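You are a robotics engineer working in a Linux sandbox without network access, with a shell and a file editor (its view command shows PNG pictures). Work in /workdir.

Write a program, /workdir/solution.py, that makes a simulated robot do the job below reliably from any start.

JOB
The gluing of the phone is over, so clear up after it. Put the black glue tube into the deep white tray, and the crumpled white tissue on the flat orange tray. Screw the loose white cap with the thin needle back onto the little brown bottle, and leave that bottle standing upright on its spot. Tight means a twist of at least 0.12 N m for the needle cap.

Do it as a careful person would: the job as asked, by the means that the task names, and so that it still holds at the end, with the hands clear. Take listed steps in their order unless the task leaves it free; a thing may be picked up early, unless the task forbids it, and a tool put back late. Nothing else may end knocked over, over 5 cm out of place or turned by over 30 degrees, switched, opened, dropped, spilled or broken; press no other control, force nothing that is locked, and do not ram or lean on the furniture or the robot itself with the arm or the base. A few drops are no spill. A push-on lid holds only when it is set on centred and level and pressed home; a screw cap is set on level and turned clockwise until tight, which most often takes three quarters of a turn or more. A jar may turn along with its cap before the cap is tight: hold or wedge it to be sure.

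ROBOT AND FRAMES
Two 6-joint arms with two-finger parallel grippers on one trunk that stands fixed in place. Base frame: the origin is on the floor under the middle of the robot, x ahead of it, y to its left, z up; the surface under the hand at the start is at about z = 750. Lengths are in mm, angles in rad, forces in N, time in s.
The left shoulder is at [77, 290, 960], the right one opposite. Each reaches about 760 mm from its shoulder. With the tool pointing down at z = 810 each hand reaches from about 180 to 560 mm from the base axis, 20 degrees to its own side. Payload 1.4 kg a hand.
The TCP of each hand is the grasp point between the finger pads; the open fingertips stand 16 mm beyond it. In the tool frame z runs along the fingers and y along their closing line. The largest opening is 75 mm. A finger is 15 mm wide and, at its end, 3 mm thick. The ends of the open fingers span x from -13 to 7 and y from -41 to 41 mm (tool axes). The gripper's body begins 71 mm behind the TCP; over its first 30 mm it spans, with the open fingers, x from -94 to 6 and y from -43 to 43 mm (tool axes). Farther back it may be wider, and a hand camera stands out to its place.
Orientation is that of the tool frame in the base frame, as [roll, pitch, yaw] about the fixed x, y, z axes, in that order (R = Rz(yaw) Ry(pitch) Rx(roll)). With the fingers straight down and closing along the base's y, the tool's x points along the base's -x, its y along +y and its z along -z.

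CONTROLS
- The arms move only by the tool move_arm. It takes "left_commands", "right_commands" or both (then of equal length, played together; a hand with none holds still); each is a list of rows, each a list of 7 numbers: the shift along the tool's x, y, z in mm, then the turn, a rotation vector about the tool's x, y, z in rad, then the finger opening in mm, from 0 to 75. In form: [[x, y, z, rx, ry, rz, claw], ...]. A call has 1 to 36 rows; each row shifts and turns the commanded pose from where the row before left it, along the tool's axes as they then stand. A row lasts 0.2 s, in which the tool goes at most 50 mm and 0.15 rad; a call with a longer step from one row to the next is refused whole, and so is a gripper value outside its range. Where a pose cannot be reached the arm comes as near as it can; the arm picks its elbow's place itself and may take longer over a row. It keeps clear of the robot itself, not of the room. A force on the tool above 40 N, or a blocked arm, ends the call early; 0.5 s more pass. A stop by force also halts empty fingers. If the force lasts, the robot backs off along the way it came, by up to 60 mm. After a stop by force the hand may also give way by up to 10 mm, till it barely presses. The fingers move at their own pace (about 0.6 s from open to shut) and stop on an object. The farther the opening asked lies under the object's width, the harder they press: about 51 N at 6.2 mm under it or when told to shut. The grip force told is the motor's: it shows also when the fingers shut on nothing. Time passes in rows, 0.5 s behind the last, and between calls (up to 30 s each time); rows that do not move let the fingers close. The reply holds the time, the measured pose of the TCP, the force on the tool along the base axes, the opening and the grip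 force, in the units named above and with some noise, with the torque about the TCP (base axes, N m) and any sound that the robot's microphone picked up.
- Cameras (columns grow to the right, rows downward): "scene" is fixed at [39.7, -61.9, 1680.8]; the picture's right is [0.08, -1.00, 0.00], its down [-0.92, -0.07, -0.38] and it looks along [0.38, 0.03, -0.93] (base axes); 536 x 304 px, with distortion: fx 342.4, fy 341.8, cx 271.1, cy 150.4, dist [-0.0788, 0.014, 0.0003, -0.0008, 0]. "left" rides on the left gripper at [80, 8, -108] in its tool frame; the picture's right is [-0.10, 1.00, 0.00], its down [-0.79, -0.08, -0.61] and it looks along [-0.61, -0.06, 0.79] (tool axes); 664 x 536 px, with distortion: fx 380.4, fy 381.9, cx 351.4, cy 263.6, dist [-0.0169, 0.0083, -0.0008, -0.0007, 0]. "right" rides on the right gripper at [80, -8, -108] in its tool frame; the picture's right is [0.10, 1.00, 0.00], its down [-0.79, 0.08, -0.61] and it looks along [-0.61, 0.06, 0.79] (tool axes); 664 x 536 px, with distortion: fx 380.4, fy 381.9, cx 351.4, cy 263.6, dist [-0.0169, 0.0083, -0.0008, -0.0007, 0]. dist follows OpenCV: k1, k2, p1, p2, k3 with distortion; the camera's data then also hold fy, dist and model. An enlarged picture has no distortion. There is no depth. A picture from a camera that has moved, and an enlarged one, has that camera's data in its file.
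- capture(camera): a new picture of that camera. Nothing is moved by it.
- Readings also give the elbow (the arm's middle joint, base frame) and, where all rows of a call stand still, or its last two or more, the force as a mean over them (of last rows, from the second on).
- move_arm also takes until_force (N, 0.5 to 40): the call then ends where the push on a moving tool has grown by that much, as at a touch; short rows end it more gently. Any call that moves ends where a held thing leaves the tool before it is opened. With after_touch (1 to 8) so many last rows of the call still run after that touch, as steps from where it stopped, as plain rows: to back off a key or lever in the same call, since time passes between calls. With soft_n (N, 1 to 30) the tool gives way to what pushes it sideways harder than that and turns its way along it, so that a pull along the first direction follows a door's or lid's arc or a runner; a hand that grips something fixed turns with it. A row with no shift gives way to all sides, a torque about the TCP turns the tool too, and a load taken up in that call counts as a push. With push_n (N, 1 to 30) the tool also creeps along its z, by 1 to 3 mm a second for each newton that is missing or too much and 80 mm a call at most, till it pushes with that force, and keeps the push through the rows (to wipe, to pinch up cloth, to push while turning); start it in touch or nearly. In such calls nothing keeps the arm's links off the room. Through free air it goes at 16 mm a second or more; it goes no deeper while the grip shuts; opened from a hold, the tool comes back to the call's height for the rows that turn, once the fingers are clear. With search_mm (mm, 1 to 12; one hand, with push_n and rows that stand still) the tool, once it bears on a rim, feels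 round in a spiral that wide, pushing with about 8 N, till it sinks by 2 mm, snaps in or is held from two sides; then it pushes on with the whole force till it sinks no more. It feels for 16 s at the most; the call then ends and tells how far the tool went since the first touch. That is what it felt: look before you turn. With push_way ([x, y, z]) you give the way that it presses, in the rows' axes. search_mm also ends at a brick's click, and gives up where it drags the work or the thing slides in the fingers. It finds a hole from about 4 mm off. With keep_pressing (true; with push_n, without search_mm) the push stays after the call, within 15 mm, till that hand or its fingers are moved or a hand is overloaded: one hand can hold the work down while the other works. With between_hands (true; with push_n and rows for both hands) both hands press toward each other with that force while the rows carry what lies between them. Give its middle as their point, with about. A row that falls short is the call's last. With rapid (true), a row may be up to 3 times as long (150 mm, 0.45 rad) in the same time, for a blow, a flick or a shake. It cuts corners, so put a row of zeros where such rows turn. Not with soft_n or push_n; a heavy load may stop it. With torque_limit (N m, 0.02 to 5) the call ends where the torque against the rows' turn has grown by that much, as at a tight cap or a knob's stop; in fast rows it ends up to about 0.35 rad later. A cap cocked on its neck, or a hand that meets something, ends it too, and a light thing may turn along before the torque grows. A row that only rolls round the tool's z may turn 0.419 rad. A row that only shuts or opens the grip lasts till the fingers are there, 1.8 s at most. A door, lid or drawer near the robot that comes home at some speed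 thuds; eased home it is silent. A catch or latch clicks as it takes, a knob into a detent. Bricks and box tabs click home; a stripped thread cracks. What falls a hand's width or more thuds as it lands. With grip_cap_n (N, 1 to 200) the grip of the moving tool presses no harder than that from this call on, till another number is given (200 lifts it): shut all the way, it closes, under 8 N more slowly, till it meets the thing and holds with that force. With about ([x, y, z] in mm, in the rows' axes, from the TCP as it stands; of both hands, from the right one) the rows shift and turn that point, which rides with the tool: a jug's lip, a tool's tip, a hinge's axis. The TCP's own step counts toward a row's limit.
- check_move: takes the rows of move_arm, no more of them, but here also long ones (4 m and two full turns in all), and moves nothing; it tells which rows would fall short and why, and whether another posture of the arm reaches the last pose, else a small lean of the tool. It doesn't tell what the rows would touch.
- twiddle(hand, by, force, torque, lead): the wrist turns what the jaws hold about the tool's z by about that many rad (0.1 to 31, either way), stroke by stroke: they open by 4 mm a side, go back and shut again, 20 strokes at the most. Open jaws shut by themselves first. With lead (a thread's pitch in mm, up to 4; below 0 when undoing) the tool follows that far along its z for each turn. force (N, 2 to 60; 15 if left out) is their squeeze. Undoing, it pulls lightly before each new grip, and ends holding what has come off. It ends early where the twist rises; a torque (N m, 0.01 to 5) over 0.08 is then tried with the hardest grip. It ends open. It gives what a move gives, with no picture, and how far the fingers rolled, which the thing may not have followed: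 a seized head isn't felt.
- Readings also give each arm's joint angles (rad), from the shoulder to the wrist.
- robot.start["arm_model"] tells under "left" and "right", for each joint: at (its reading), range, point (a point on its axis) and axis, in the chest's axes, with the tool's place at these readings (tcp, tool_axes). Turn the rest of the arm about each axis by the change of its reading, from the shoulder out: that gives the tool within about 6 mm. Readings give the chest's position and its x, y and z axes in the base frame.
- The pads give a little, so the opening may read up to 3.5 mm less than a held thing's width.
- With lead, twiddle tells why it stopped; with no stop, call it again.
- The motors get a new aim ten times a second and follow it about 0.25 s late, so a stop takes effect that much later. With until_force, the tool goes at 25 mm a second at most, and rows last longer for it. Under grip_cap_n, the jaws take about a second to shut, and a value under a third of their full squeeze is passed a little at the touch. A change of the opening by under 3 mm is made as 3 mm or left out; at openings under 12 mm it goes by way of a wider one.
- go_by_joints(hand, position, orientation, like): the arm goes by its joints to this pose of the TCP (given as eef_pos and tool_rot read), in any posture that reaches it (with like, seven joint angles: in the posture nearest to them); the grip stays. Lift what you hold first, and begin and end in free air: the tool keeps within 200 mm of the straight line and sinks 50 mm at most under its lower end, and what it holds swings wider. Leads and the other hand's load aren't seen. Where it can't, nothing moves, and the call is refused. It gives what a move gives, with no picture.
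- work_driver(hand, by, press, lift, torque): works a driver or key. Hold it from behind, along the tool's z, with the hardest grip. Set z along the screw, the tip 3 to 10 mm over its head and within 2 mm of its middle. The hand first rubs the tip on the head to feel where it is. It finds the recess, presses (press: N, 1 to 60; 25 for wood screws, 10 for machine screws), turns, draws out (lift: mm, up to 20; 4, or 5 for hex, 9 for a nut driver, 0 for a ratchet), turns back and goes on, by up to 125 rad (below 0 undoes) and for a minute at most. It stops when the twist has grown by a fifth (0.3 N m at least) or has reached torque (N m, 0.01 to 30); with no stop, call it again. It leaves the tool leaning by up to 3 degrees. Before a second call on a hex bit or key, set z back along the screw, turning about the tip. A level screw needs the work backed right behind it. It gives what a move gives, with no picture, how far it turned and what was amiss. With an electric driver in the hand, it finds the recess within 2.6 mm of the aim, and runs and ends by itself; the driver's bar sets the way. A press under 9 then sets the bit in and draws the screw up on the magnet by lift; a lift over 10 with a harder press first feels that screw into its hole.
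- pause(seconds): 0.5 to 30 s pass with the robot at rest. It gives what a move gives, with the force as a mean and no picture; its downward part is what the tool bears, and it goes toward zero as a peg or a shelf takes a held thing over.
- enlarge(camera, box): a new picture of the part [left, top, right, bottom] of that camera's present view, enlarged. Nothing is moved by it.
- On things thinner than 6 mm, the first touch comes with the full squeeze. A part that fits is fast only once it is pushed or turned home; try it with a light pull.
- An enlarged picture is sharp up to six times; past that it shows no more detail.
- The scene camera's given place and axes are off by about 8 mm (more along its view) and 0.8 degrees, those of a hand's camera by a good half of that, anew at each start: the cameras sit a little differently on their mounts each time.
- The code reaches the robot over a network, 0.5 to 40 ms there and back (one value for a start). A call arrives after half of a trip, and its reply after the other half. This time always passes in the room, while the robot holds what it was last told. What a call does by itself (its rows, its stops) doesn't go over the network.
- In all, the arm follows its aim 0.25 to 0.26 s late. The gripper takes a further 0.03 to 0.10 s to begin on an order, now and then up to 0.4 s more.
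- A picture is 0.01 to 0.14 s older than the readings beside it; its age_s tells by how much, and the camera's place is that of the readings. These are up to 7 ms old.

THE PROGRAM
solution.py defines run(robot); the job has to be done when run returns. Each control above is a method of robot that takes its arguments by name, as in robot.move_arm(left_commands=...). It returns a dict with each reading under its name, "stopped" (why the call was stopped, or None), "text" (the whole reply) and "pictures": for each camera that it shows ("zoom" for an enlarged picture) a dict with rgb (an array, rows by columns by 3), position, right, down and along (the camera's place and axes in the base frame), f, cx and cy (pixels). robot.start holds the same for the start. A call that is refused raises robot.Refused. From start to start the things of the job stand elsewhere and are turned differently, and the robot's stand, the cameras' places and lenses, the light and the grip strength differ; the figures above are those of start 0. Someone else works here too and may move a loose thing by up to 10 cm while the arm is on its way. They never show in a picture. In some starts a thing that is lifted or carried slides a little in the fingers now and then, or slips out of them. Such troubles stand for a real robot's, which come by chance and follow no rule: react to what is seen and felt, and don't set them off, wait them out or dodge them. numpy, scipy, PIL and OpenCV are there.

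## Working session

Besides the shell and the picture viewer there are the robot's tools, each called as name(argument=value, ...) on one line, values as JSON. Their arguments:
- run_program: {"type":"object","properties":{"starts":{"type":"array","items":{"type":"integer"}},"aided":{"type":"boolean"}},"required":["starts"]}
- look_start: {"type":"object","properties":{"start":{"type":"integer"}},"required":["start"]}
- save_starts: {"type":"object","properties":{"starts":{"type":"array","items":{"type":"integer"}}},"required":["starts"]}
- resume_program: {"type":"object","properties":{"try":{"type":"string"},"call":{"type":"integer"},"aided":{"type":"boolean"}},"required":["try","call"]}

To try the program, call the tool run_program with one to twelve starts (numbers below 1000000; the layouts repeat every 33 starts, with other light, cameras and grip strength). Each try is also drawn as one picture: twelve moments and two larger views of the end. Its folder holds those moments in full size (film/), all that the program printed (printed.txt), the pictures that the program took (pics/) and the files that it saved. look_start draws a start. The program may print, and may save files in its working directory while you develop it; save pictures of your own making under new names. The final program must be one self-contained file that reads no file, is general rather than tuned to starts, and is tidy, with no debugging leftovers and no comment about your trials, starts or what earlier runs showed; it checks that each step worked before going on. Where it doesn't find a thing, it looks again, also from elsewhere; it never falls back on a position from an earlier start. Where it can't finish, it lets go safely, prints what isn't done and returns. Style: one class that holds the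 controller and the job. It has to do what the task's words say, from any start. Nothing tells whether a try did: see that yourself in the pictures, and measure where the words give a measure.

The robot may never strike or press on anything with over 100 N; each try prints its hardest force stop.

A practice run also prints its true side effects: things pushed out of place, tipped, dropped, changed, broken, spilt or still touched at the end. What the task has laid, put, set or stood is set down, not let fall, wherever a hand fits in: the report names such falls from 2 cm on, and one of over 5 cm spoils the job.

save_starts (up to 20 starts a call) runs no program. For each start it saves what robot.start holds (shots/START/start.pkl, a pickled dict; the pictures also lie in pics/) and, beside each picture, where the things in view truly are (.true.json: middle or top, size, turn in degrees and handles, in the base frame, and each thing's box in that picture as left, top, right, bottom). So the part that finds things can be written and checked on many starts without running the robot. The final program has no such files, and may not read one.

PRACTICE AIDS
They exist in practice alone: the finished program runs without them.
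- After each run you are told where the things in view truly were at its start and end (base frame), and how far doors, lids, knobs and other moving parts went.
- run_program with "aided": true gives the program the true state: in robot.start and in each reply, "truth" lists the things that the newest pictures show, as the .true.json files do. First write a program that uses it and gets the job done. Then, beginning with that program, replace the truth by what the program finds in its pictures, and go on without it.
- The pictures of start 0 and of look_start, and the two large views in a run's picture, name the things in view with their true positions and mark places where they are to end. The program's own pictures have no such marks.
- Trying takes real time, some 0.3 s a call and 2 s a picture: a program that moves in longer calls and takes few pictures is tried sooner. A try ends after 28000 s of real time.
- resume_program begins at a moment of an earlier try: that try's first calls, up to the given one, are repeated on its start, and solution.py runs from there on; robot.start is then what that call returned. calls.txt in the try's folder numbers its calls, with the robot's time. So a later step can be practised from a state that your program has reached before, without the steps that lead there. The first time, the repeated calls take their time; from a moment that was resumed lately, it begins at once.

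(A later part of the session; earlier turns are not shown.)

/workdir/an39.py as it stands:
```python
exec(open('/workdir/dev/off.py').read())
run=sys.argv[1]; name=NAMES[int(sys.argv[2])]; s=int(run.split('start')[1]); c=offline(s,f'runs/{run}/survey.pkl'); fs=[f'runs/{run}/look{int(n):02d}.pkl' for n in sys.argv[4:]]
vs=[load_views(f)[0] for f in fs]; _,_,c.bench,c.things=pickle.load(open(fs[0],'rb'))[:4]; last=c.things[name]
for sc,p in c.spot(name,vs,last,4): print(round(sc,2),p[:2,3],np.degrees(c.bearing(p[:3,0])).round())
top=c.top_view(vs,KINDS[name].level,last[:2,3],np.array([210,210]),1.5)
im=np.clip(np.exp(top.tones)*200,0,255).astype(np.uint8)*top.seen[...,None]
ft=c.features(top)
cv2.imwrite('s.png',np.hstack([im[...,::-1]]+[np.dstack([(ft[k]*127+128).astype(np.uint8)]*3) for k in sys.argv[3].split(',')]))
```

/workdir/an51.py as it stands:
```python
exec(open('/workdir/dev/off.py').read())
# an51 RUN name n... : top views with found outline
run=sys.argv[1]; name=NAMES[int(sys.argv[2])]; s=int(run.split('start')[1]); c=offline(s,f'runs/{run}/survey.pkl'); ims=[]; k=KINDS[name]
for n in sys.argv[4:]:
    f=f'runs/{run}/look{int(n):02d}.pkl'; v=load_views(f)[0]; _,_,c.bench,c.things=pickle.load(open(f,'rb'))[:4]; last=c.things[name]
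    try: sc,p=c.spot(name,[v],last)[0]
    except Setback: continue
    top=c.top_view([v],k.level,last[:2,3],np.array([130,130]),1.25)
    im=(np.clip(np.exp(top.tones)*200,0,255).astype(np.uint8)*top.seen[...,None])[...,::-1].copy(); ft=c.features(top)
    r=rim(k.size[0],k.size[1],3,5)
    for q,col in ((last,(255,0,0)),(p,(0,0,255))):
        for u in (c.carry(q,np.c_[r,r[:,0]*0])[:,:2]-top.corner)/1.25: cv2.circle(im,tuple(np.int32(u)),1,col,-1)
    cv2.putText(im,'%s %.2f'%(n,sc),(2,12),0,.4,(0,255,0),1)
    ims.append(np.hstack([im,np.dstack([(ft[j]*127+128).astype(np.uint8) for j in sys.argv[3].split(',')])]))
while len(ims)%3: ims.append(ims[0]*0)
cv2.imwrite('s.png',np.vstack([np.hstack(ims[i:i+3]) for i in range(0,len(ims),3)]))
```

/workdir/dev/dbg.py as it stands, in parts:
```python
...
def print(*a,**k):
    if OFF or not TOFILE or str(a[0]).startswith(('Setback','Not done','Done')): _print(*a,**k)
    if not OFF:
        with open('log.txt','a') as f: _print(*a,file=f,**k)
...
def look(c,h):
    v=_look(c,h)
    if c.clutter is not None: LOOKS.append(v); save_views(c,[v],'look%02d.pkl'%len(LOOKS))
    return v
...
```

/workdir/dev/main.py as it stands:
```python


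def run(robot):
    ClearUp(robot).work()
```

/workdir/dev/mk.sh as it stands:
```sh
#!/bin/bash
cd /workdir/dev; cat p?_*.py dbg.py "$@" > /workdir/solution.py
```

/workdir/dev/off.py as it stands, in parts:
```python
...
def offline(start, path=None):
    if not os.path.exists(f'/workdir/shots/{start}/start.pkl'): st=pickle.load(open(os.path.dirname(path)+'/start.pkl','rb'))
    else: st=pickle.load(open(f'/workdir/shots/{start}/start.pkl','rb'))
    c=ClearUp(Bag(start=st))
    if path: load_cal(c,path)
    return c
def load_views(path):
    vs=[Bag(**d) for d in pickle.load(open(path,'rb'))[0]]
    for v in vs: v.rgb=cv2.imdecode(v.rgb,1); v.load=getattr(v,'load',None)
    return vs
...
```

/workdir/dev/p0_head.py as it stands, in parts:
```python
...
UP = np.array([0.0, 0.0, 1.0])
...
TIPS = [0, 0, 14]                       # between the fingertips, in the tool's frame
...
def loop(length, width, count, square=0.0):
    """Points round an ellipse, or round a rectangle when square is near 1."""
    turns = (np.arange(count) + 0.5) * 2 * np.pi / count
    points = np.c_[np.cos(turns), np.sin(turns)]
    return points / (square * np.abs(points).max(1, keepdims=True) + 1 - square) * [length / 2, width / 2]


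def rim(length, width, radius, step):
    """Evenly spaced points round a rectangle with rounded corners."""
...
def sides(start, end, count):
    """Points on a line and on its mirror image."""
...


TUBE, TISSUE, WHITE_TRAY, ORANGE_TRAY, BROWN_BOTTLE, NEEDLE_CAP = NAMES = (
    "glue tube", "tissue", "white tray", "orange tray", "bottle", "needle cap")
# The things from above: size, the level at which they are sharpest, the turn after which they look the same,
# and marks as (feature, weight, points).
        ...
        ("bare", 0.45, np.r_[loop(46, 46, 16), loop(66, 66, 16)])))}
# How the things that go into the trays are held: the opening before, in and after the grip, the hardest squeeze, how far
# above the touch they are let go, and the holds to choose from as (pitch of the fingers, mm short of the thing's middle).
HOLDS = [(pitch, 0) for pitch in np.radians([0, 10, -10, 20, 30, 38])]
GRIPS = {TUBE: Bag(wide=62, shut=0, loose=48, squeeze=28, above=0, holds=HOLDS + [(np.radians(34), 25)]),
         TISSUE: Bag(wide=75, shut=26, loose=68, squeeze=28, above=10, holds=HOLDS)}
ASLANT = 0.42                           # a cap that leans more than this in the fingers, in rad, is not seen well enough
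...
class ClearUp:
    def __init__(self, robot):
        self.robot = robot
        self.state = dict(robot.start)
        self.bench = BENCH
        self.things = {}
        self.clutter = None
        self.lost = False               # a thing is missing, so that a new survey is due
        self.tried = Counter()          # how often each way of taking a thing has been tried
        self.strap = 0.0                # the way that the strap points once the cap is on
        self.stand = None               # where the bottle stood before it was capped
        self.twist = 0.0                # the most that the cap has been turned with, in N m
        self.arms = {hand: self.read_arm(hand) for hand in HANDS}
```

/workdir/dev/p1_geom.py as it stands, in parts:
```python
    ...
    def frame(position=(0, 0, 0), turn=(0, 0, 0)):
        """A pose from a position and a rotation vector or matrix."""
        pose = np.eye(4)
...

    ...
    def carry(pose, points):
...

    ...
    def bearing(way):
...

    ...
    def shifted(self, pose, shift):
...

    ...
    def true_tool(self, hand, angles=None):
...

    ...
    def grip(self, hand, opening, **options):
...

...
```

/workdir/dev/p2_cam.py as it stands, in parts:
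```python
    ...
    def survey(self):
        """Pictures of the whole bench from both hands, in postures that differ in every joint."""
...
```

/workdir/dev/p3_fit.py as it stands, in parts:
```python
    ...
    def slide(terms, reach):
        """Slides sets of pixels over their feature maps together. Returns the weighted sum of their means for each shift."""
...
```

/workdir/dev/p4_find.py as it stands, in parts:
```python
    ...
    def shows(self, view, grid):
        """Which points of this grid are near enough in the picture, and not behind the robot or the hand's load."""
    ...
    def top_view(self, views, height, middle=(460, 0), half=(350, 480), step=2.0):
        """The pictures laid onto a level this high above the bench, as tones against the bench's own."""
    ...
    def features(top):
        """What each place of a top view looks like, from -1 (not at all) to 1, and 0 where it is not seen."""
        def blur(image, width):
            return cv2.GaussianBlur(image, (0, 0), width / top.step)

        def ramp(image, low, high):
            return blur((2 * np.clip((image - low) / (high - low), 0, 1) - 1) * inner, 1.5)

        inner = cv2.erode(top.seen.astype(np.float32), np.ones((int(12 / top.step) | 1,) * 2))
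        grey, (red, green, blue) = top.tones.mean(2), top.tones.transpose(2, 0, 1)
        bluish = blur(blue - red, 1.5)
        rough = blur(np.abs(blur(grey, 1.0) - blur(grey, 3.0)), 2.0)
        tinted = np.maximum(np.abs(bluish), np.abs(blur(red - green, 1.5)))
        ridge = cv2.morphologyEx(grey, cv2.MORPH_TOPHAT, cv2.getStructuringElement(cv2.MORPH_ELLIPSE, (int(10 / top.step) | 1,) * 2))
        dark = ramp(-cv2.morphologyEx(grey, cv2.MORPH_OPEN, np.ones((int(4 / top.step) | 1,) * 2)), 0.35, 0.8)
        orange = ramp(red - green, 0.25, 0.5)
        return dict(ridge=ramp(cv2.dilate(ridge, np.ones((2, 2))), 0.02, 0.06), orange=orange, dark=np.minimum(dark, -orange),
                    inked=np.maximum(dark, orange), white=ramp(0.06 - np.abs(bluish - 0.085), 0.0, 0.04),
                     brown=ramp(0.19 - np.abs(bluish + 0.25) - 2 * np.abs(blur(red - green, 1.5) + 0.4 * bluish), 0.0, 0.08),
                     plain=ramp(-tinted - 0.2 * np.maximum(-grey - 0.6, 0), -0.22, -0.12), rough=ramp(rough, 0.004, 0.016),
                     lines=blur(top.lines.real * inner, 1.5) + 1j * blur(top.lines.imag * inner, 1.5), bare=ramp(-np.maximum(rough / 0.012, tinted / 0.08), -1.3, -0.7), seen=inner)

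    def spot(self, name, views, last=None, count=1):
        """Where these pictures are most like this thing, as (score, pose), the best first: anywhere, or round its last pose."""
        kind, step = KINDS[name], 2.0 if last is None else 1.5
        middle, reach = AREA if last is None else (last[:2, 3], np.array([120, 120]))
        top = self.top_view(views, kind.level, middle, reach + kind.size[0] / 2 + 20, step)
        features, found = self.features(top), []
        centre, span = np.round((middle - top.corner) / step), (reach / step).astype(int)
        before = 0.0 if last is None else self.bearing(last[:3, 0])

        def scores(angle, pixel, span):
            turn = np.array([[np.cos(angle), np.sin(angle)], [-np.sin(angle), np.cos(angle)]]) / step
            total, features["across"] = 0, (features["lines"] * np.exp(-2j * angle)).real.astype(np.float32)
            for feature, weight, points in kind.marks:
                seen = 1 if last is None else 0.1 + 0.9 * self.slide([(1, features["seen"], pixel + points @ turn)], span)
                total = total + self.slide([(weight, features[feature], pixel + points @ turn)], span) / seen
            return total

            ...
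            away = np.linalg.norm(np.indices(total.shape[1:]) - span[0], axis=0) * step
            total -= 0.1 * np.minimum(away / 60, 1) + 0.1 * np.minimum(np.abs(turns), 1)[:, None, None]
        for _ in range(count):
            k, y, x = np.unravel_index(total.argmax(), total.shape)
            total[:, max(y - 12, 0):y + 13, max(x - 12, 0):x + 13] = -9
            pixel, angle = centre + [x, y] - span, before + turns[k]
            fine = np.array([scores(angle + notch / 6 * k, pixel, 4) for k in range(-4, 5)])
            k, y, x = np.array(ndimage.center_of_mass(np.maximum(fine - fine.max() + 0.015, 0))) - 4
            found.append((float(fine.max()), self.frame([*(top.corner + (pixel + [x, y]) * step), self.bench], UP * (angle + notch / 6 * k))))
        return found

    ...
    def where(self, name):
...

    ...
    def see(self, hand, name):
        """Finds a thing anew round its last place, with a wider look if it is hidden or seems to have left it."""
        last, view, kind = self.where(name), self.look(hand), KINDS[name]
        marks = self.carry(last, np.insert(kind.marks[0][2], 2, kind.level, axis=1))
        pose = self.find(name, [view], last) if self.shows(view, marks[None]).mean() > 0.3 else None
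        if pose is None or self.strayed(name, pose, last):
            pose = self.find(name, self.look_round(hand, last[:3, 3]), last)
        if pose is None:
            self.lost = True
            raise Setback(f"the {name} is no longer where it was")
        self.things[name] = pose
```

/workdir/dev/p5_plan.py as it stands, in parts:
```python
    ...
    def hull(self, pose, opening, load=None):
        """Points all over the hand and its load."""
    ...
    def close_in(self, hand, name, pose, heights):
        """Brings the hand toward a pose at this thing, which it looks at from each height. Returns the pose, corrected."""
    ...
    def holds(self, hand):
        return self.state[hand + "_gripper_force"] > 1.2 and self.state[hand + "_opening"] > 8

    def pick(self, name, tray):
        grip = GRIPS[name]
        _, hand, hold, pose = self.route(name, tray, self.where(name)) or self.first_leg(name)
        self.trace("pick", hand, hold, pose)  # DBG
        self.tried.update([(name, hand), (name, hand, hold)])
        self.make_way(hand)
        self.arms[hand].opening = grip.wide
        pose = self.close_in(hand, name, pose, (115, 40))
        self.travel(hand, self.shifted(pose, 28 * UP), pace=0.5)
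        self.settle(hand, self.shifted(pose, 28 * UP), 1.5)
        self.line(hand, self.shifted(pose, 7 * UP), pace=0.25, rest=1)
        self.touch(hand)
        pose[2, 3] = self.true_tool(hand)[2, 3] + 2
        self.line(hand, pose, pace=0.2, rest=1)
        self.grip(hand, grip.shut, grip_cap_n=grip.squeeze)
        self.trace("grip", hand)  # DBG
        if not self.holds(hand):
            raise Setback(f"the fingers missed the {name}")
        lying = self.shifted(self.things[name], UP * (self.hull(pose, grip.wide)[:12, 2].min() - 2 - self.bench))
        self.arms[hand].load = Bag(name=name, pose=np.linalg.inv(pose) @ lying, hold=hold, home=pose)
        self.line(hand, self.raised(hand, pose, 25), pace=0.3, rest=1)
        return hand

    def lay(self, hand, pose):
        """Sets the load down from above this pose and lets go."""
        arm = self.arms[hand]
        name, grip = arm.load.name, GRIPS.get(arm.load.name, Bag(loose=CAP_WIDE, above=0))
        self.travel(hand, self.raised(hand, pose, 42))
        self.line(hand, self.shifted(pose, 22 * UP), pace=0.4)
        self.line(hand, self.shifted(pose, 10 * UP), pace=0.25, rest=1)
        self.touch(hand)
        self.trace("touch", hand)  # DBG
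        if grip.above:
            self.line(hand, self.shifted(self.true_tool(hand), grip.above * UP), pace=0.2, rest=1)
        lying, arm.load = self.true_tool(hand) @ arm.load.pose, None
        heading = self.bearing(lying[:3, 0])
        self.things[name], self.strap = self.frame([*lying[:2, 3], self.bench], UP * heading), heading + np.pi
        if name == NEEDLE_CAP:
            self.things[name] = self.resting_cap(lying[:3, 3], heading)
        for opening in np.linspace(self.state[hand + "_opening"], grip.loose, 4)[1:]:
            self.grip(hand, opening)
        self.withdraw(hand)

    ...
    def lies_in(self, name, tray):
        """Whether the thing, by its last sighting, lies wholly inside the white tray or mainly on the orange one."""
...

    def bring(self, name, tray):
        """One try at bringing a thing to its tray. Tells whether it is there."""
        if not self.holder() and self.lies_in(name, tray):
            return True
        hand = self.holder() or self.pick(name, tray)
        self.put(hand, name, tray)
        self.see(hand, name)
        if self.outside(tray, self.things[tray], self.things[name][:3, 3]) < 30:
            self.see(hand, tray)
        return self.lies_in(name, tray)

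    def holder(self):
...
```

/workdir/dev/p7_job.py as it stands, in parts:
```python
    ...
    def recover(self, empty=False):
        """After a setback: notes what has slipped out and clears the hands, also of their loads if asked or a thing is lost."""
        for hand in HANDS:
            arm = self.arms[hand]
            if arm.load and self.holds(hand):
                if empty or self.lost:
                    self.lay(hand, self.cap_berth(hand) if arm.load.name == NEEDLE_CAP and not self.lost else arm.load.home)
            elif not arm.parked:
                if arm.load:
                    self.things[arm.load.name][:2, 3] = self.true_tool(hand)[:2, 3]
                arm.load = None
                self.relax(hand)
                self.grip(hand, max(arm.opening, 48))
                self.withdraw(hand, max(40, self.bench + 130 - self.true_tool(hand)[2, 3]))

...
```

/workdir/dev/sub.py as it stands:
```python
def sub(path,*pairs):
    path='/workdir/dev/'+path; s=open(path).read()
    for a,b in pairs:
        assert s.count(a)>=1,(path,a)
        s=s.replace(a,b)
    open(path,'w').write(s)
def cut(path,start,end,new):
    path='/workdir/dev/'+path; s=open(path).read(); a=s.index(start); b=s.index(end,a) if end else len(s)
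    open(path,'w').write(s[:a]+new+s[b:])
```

View /workdir/s.png

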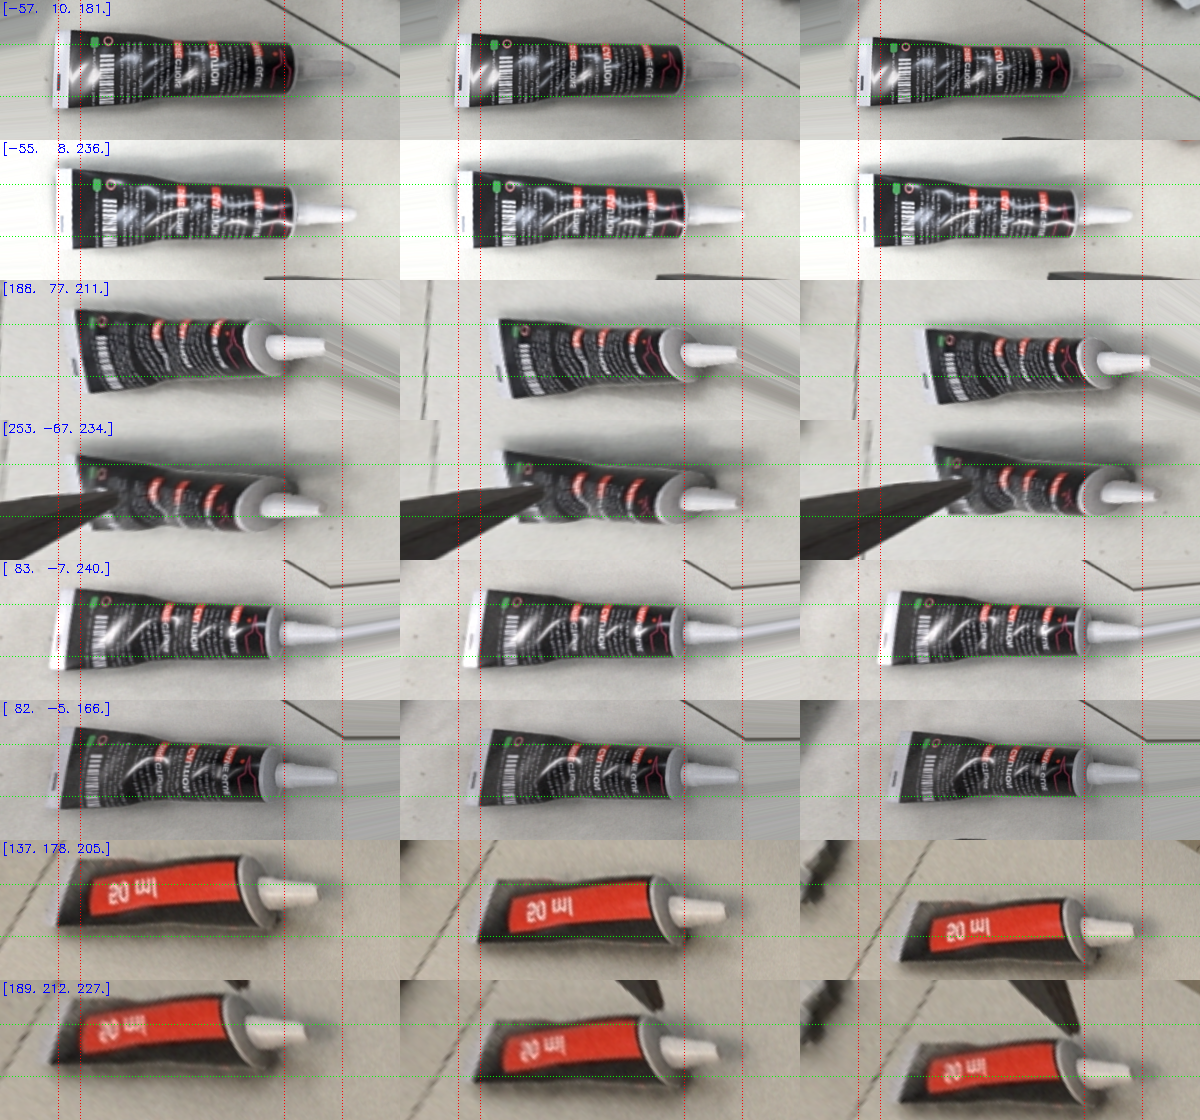

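```bash
cd /workdir && cp -r dev dev_045 && python - <<'E'
exec(open('dev/sub.py').read())
cut('p0_head.py','# The things from above:','# How the things that go','''# The things from above: their size, the turn after which they look the same, the least score of a sighting, and
# marks as (feature, height above the bench, weight, points).
KINDS = {
    TUBE: Bag(size=(142, 39, 28), symmetry=2 * np.pi, least=0.5, marks=(
        ("inked", 12, 0.12, np.r_[sides((-35, 10), (24, 8), 7), sides((-35, 3), (24, 3), 4)]),
        ("dark", 12, 0.13, sides((-30, 12), (28, 10), 9)), ("inked", 12, -0.13, sides((-30, 23), (38, 21), 9)),
        ("inked", 3, 0.08, np.r_[sides((-60, 14), (-42, 12), 3), sides((-60, 5), (-50, 5), 2)]),
        ("dark", 3, 0.07, sides((-61, 16), (-38, 14), 4)),
        ("inked", 3, -0.14, np.r_[sides((-66, 26), (-38, 24), 4), sides((-70, 3), (-70, 16), 4)]),
        ("inked", 24, 0.06, sides((24, 3), (32, 3), 3)), ("inked", 24, -0.09, sides((42, 3), (47, 5), 3)),
        ("bare", 12, -0.09, sides((46, 3), (68, 3), 5)), ("bare", 3, 0.09, sides((-84, 2), (-96, 8), 5)))),
    TISSUE: Bag(size=(80, 64, 22), symmetry=np.pi, least=0.4, marks=(
        ("white", 12, 0.4, np.r_[loop(68, 52, 24), loop(44, 32, 12)]), ("white", 12, -0.35, loop(92, 76, 28)),
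        ("rough", 12, 0.1, np.r_[loop(30, 24, 10), loop(12, 12, 4)]), ("bare", 12, 0.15, loop(116, 100, 24)))),
    WHITE_TRAY: Bag(size=(215, 125, 32), symmetry=np.pi, least=0.45, marks=(
        ("across", 28, -0.42, sides((-95, 61.5), (95, 61.5), 25)),
        ("across", 28, 0.28, sides((50, 106.5), (-50, 106.5), 14)[:, ::-1]),
        ("ridge", 28, 0.1, rim(211, 121, 11, 8)), ("ridge", 28, -0.08, rim(196, 106, 5, 12)),
        ("plain", 28, 0.12, rim(196, 106, 5, 16)))),
    ORANGE_TRAY: Bag(size=(118, 76, 11), symmetry=np.pi, least=0.5, marks=(
        ("orange", 9, 0.5, loop(112, 70, 40, 0.9)), ("orange", 9, -0.5, loop(125, 83, 40, 0.9)))),
    BROWN_BOTTLE: Bag(size=(32, 32, 72), symmetry=0.1, least=0.4, marks=(
        ("brown", 20, 0.55, np.r_[loop(22, 22, 12), loop(8, 8, 4)]), ("brown", 20, -0.2, loop(56, 56, 16)),
        ("bare", 20, 0.25, loop(84, 84, 20)))),
    NEEDLE_CAP: Bag(size=(20, 20, 31), symmetry=0.1, least=1.4, marks=(
        ("rough", 8, 0.4, np.r_[loop(14, 14, 10), loop(5, 5, 4)]), ("plain", 8, 0.15, loop(12, 12, 8)),
        ("bare", 8, 0.45, np.r_[loop(46, 46, 16), loop(66, 66, 16)])))}
''')
sub('p0_head.py',('''HOLDS = [(pitch, 0) for pitch in np.radians([0, 10, -10, 20, 30, 38])]
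GRIPS = {TUBE: Bag(wide=62, shut=0, loose=48, squeeze=28, above=0, holds=HOLDS + [(np.radians(34), 25)]),
         TISSUE: Bag(wide=75, shut=26, loose=68, squeeze=28, above=10, holds=HOLDS)}''','''PITCHES = np.radians([0, 10, -10, 20, 30, 38])
GRIPS = {TUBE: Bag(wide=62, shut=0, loose=48, squeeze=28, above=0, holds=[*product(PITCHES, [0]), (np.radians(34), 25)]),
         TISSUE: Bag(wide=75, shut=24, loose=68, squeeze=28, above=10, holds=[*product(PITCHES, [-3])])}'''),
('''        self.tried = Counter() ''','''        self.fallen = set()             # what has slipped out and not been set down since
        self.tried = Counter() '''))
sub('p4_find.py',('''        top = self.top_view(views, kind.level, middle, reach + kind.size[0] / 2 + 20, step)
        features, found = self.features(top), []
        centre, span = np.round((middle - top.corner) / step), (reach / step).astype(int)
''','''        half, found = reach + kind.size[0] / 2 + 20, []
        features = {level: self.features(self.top_view(views, level, middle, half, step)) for level in {mark[1] for mark in kind.marks}}
        centre, span = np.round(half / step), (reach / step).astype(int)
'''),('''            total, features["across"] = 0, (features["lines"] * np.exp(-2j * angle)).real.astype(np.float32)
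            for feature, weight, points in kind.marks:
                seen = 1 if last is None else 0.1 + 0.9 * self.slide([(1, features["seen"], pixel + points @ turn)], span)
                total = total + self.slide([(weight, features[feature], pixel + points @ turn)], span) / seen
''','''            total = 0
            for feature, level, weight, points in kind.marks:
                image, pixels = features[level][feature], pixel + points @ turn
                if feature == "across":
                    image = (image * np.exp(-2j * angle)).real.astype(np.float32)
                seen = 1 if last is None else 0.1 + 0.9 * self.slide([(1, features[level]["seen"], pixels)], span)
                total = total + self.slide([(weight, image, pixels)], span) / seen
'''),('self.frame([*(top.corner + (pixel + [x, y]) * step), self.bench]','self.frame([*(middle - half + (pixel + [x, y]) * step), self.bench]'),
('''        last, view, kind = self.where(name), self.look(hand), KINDS[name]
        marks = self.carry(last, np.insert(kind.marks[0][2], 2, kind.level, axis=1))
''','''        last, view, (_, level, _, points) = self.where(name), self.look(hand), KINDS[name].marks[0]
        marks = self.carry(last, np.insert(points, 2, level, axis=1))
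'''))
cut('p4_find.py','''        return dict(ridge=ramp(''','''    def spot(self''','''        return {"ridge": ramp(cv2.dilate(ridge, np.ones((2, 2))), 0.02, 0.06),
                "orange": orange, "dark": np.minimum(dark, -orange), "inked": np.maximum(dark, orange),
                "white": ramp(0.06 - np.abs(bluish - 0.085), 0.0, 0.04),
                "brown": ramp(0.19 - np.abs(bluish + 0.25) - 2 * np.abs(blur(red - green, 1.5) + 0.4 * bluish), 0.0, 0.08),
                "plain": ramp(-tinted - 0.2 * np.maximum(-grey - 0.6, 0), -0.22, -0.12), "rough": ramp(rough, 0.004, 0.016),
                "bare": ramp(-np.maximum(rough / 0.012, tinted / 0.08), -1.3, -0.7), "seen": inner,
                "across": blur(top.lines.real * inner, 1.5) + 1j * blur(top.lines.imag * inner, 1.5)}

''')
sub('p5_plan.py',('''        return self.state[hand + "_gripper_force"] > 1.2 and self.state[hand + "_opening"] > 8
''','''        """Whether the fingers press on something. The hanging tissue is too soft to be felt, so only a look can miss it."""
        load = self.arms[hand].load
        return load and load.name == TISSUE or self.state[hand + "_gripper_force"] > 1.2 and self.state[hand + "_opening"] > 8
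'''),
('''        pose = self.close_in(hand, name, pose, (115, 40))
''','''        pose = self.close_in(hand, name, pose, (115, 40))
        sight = pose[:3, 3] - (self.true_tool(hand) @ self.arms[hand].mount)[:3, 3]
'''),
('''        pose[2, 3] = self.true_tool(hand)[2, 3] + 2
''','''        # The touch tells the true level, and so how far along the line of sight the thing lies.
        shift = sight * (self.true_tool(hand)[2, 3] + 2 - pose[2, 3]) / sight[2]
        pose, lying = self.shifted(pose, shift), self.shifted(self.things[name], shift)
'''),
('''        lying = self.shifted(self.things[name], UP * (self.hull(pose, grip.wide)[:12, 2].min() - 2 - self.bench))
''',''),
('''        lying, arm.load = self.true_tool(hand) @ arm.load.pose, None
''','''        lying, arm.load = self.true_tool(hand) @ arm.load.pose, None
        self.fallen.discard(name)
'''),
('''        if not self.holder() and self.lies_in(name, tray):''','''        if not self.holder() and name not in self.fallen and self.lies_in(name, tray):'''))
sub('p7_job.py',('''                    self.things[arm.load.name][:2, 3] = self.true_tool(hand)[:2, 3]
''','''                    self.things[arm.load.name][:2, 3] = self.true_tool(hand)[:2, 3]
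                    self.fallen.add(arm.load.name)
'''))
E
sed -i 's/k\.level/k.marks[0][1]/g; s/KINDS\[name\]\.level/KINDS[name].marks[0][1]/g' an23.py an39.py an51.py
cat > an53.py <<'E'
exec(open('/workdir/dev/off.py').read())
# consistency of tube sightings
for run in sys.argv[1:]:
    s=int(run.split('start')[1]); c=offline(s,f'runs/{run}/survey.pkl'); sv=pickle.load(open(f'runs/{run}/survey.pkl','rb')); c.bench=sv[2]
    r=c.spot(TUBE,load_views(f'runs/{run}/survey.pkl'),None,2); ref=r[0][1]
    print('==',run,'survey %.2f/%.2f'%(r[0][0],r[1][0]),ref[:2,3].round(),round(np.degrees(c.bearing(ref[:3,0]))),'old',sv[3][TUBE][:2,3].round(),'true',*where(s,TUBE))
    out=[]
    for f in sorted(glob.glob(f'runs/{run}/look*.pkl')):
        v=load_views(f)[0]; _,_,c.bench,c.things=pickle.load(open(f,'rb'))[:4]
        if TUBE not in c.things or v.load: continue
        last=c.things[TUBE]; m=KINDS[TUBE].marks[0]
        if np.linalg.norm(c.carry(v.tool,TIPS)[:2]-last[:2,3])>130 or c.shows(v,c.carry(last,np.insert(m[3],2,m[1],axis=1))[None]).mean()<=.3: continue
        sc,p=c.spot(TUBE,[v],last)[0]
        out.append('%s:%.2f(%.0f,%.0f|%.0f)'%(f[-6:-4],sc,*p[:2,3],np.degrees(c.bearing(p[:3,0]))))
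    print('  ',' '.join(out))
E
time python an53.py 045_start13 045_start23 045_start5 045_start20 043_start15 043_start22 043_start23 043_start27 043_start3 042_start14 042_start2
```

```text
== 045_start13 survey 0.82/0.61 [581. 144.] 105 old [581. 124.] true [592. 137.] 161.0
   01:0.83(589,145|104) 02:0.81(586,148|103) 03:0.84(585,147|105) 06:0.79(589,145|104) 07:0.77(590,148|105) 08:0.80(530,120|-137) 09:0.67(524,115|-140) 10:0.52(519,109|-138) 11:0.77(524,117|-139) 12:0.84(528,115|-136) 15:0.66(524,115|-139) 16:0.74(525,119|-139) 17:0.88(529,116|-137) 20:0.51(523,108|-134) 26:0.68(641,-38|-141) 27:0.68(641,-38|-140)
== 045_start23 survey 0.81/0.59 [583. 148.] 106 old [581. 149.] true [592. 138.] 161.0
   01:0.79(591,151|104) 02:0.73(587,152|108) 03:0.64(589,157|106) 04:0.67(588,160|108) 05:0.72(585,160|108) 06:0.76(585,159|108) 07:0.70(506,161|-136) 08:0.76(509,163|-135) 09:0.77(508,163|-136) 10:0.80(494,150|49) 11:0.52(494,145|43) 12:0.60(508,156|46) 18:0.54(651,-69|25) 19:0.55(652,-69|25)
== 045_start5 survey 0.83/0.64 [585. 156.] 107 old [583. 156.] true [592. 137.] 161.0
   01:0.83(591,160|107) 02:0.76(587,162|108) 03:0.76(591,158|106) 04:0.85(590,161|105) 05:0.84(503,130|-133) 06:0.67(502,126|-134) 07:0.59(503,123|-133) 13:0.71(672,-42|-147) 14:0.74(669,-44|-147)
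== 045_start20 survey 0.82/0.54 [582. 133.] 103 old [579. 133.] true [592. 137.] 161.0
   01:0.80(591,135|103) 02:0.78(592,137|104) 03:0.77(291,-38|49) 05:0.78(296,-30|50) 11:0.45(652,-93|17)
== 043_start15 survey 0.94/0.59 [303. 120.] 149 old [303. 121.] true [321. 116.] -154.0
   01:0.86(303,123|151) 02:0.89(303,120|151) 03:0.64(332,84|170) 04:0.68(329,85|170) 05:0.63(349,82|-18) 06:0.65(329,87|165) 07:0.76(329,87|168) 08:0.78(333,84|167) 09:0.81(330,86|166) 11:0.70(514,39|-72) 12:0.70(514,40|-72)
== 043_start22 survey 0.84/0.57 [575. 131.] 102 old [572. 131.] true [592. 137.] 161.0
   01:0.86(582,133|103) 02:0.77(583,135|103) 03:0.80(532,119|-137) 04:0.53(541,128|-135) 05:0.64(532,121|-136) 11:0.57(652,-81|-166) 12:0.57(651,-81|-166)
== 043_start23 survey 0.83/0.53 [583. 148.] 107 old [582. 150.] true [592. 138.] 161.0
   01:0.79(591,153|104) 02:0.76(591,153|105) 04:0.72(509,192|-160) 05:0.65(507,192|-159) 09:0.34(362,110|-46) 10:0.39(349,124|138) 11:0.48(325,206|148) 12:0.34(238,19|141) 13:0.43(249,27|129) 14:0.35(362,110|-46) 15:0.39(348,123|139) 16:0.52(328,214|153) 17:0.40(424,180|97) 19:0.43(348,98|-43) 20:0.44(337,113|133) 21:0.54(331,222|153) 22:0.37(383,130|-180) 23:0.45(238,17|123) 24:0.41(436,213|-158) 25:0.41(337,113|137) 26:0.60(314,199|155) 27:0.42(427,170|100) 29:0.37(335,90|-38) 30:0.45(328,104|131) 31:0.59(314,200|155) 32:0.40(433,172|98) 33:0.41(216,22|125) 34:0.37(334,95|-32) 35:0.40(329,106|129) 36:0.48(300,182|140) 37:0.40(437,165|98) 39:0.45(327,81|-42) 40:0.42(317,92|124) 41:0.47(301,177|137) 42:0.55(435,162|100) 43:0.18(318,90|124) 44:0.21(325,85|127) 45:0.39(317,95|128) 46:0.55(290,179|154) 47:0.39(195,19|128) 49:0.41(431,206|-110) 50:0.40(318,96|130) 51:0.63(289,179|155) 52:0.36(424,149|126) 53:0.21(323,87|125) 54:0.41(434,204|-107) 55:0.39(317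,96|128) 56:0.58(288,182|155) 57:0.40(194,19|128) 59:0.22(327,85|127) 60:0.39(318,95|127) 61:0.54(289,185|159) 62:0.25(322,91|130) 63:0.22(323,88|127) 64:0.42(431,204|-111) 65:0.38(318,96|127) 66:0.57(282,175|156) 67:0.40(195,19|125) 69:0.42(434,208|-109) 70:0.38(318,96|128) 71:0.56(290,183|154) 72:0.50(195,18|130) 73:0.20(322,88|125) 74:0.22(325,87|127) 75:0.39(318,96|129) 76:0.57(288,178|157) 77:0.36(423,149|129) 92:0.48(431,-26|-40) 93:0.50(412,-30|39) 94:0.35(287,52|134) 95:0.64(326,188|-139) 96:0.54(197,43|46) 97:0.55(198,45|47)
== 043_start27 survey 0.93/0.56 [314. 112.] 148 old [313. 111.] true [321. 116.] -154.0
   01:0.85(315,112|149) 02:0.88(317,110|148) 04:0.85(501,21|-68) 05:0.45(502,16|-69) 06:0.58(509,14|-72)
== 043_start3 survey 0.86/0.54 [575. 152.] 107 old [574. 154.] true [592. 137.] 161.0
   01:0.83(583,156|105) 02:0.83(582,156|105) 03:0.81(470,88|46) 05:0.69(470,89|43) 06:0.72(468,88|48) 09:0.83(470,88|47) 15:0.54(646,-29|25) 16:0.54(644,-30|25)
== 042_start14 survey 0.93/0.57 [323. 119.] 149 old [321. 119.] true [321. 116.] -154.0
   01:0.86(321,122|152) 02:0.89(321,121|151) 04:0.86(526,43|-89) 05:0.86(526,42|-89)
== 042_start2 survey 0.94/0.60 [312.  65.] 149 old [311.  65.] true [321.  66.] -154.0
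   01:0.79(315,64|148) 02:0.82(313,64|149) 03:0.89(310,64|149) 04:0.93(310,64|148) 05:0.83(323,39|154) 06:0.85(320,41|154) 08:0.76(514,-16|-82) 09:0.76(514,-14|-81)
real	1m34.800s
user	1m25.670s
sys	0m5.054s
```

```bash
cd /workdir && python - <<'E'
exec(open('dev/sub.py').read())
sub('p5_plan.py',('pose = self.close_in(hand, name, pose, (115, 40))','pose = self.close_in(hand, name, pose, (115, 40 + 50 * abs(hold[0])))'))
E
dev/mk.sh main.py
```

```text
(no output)
```

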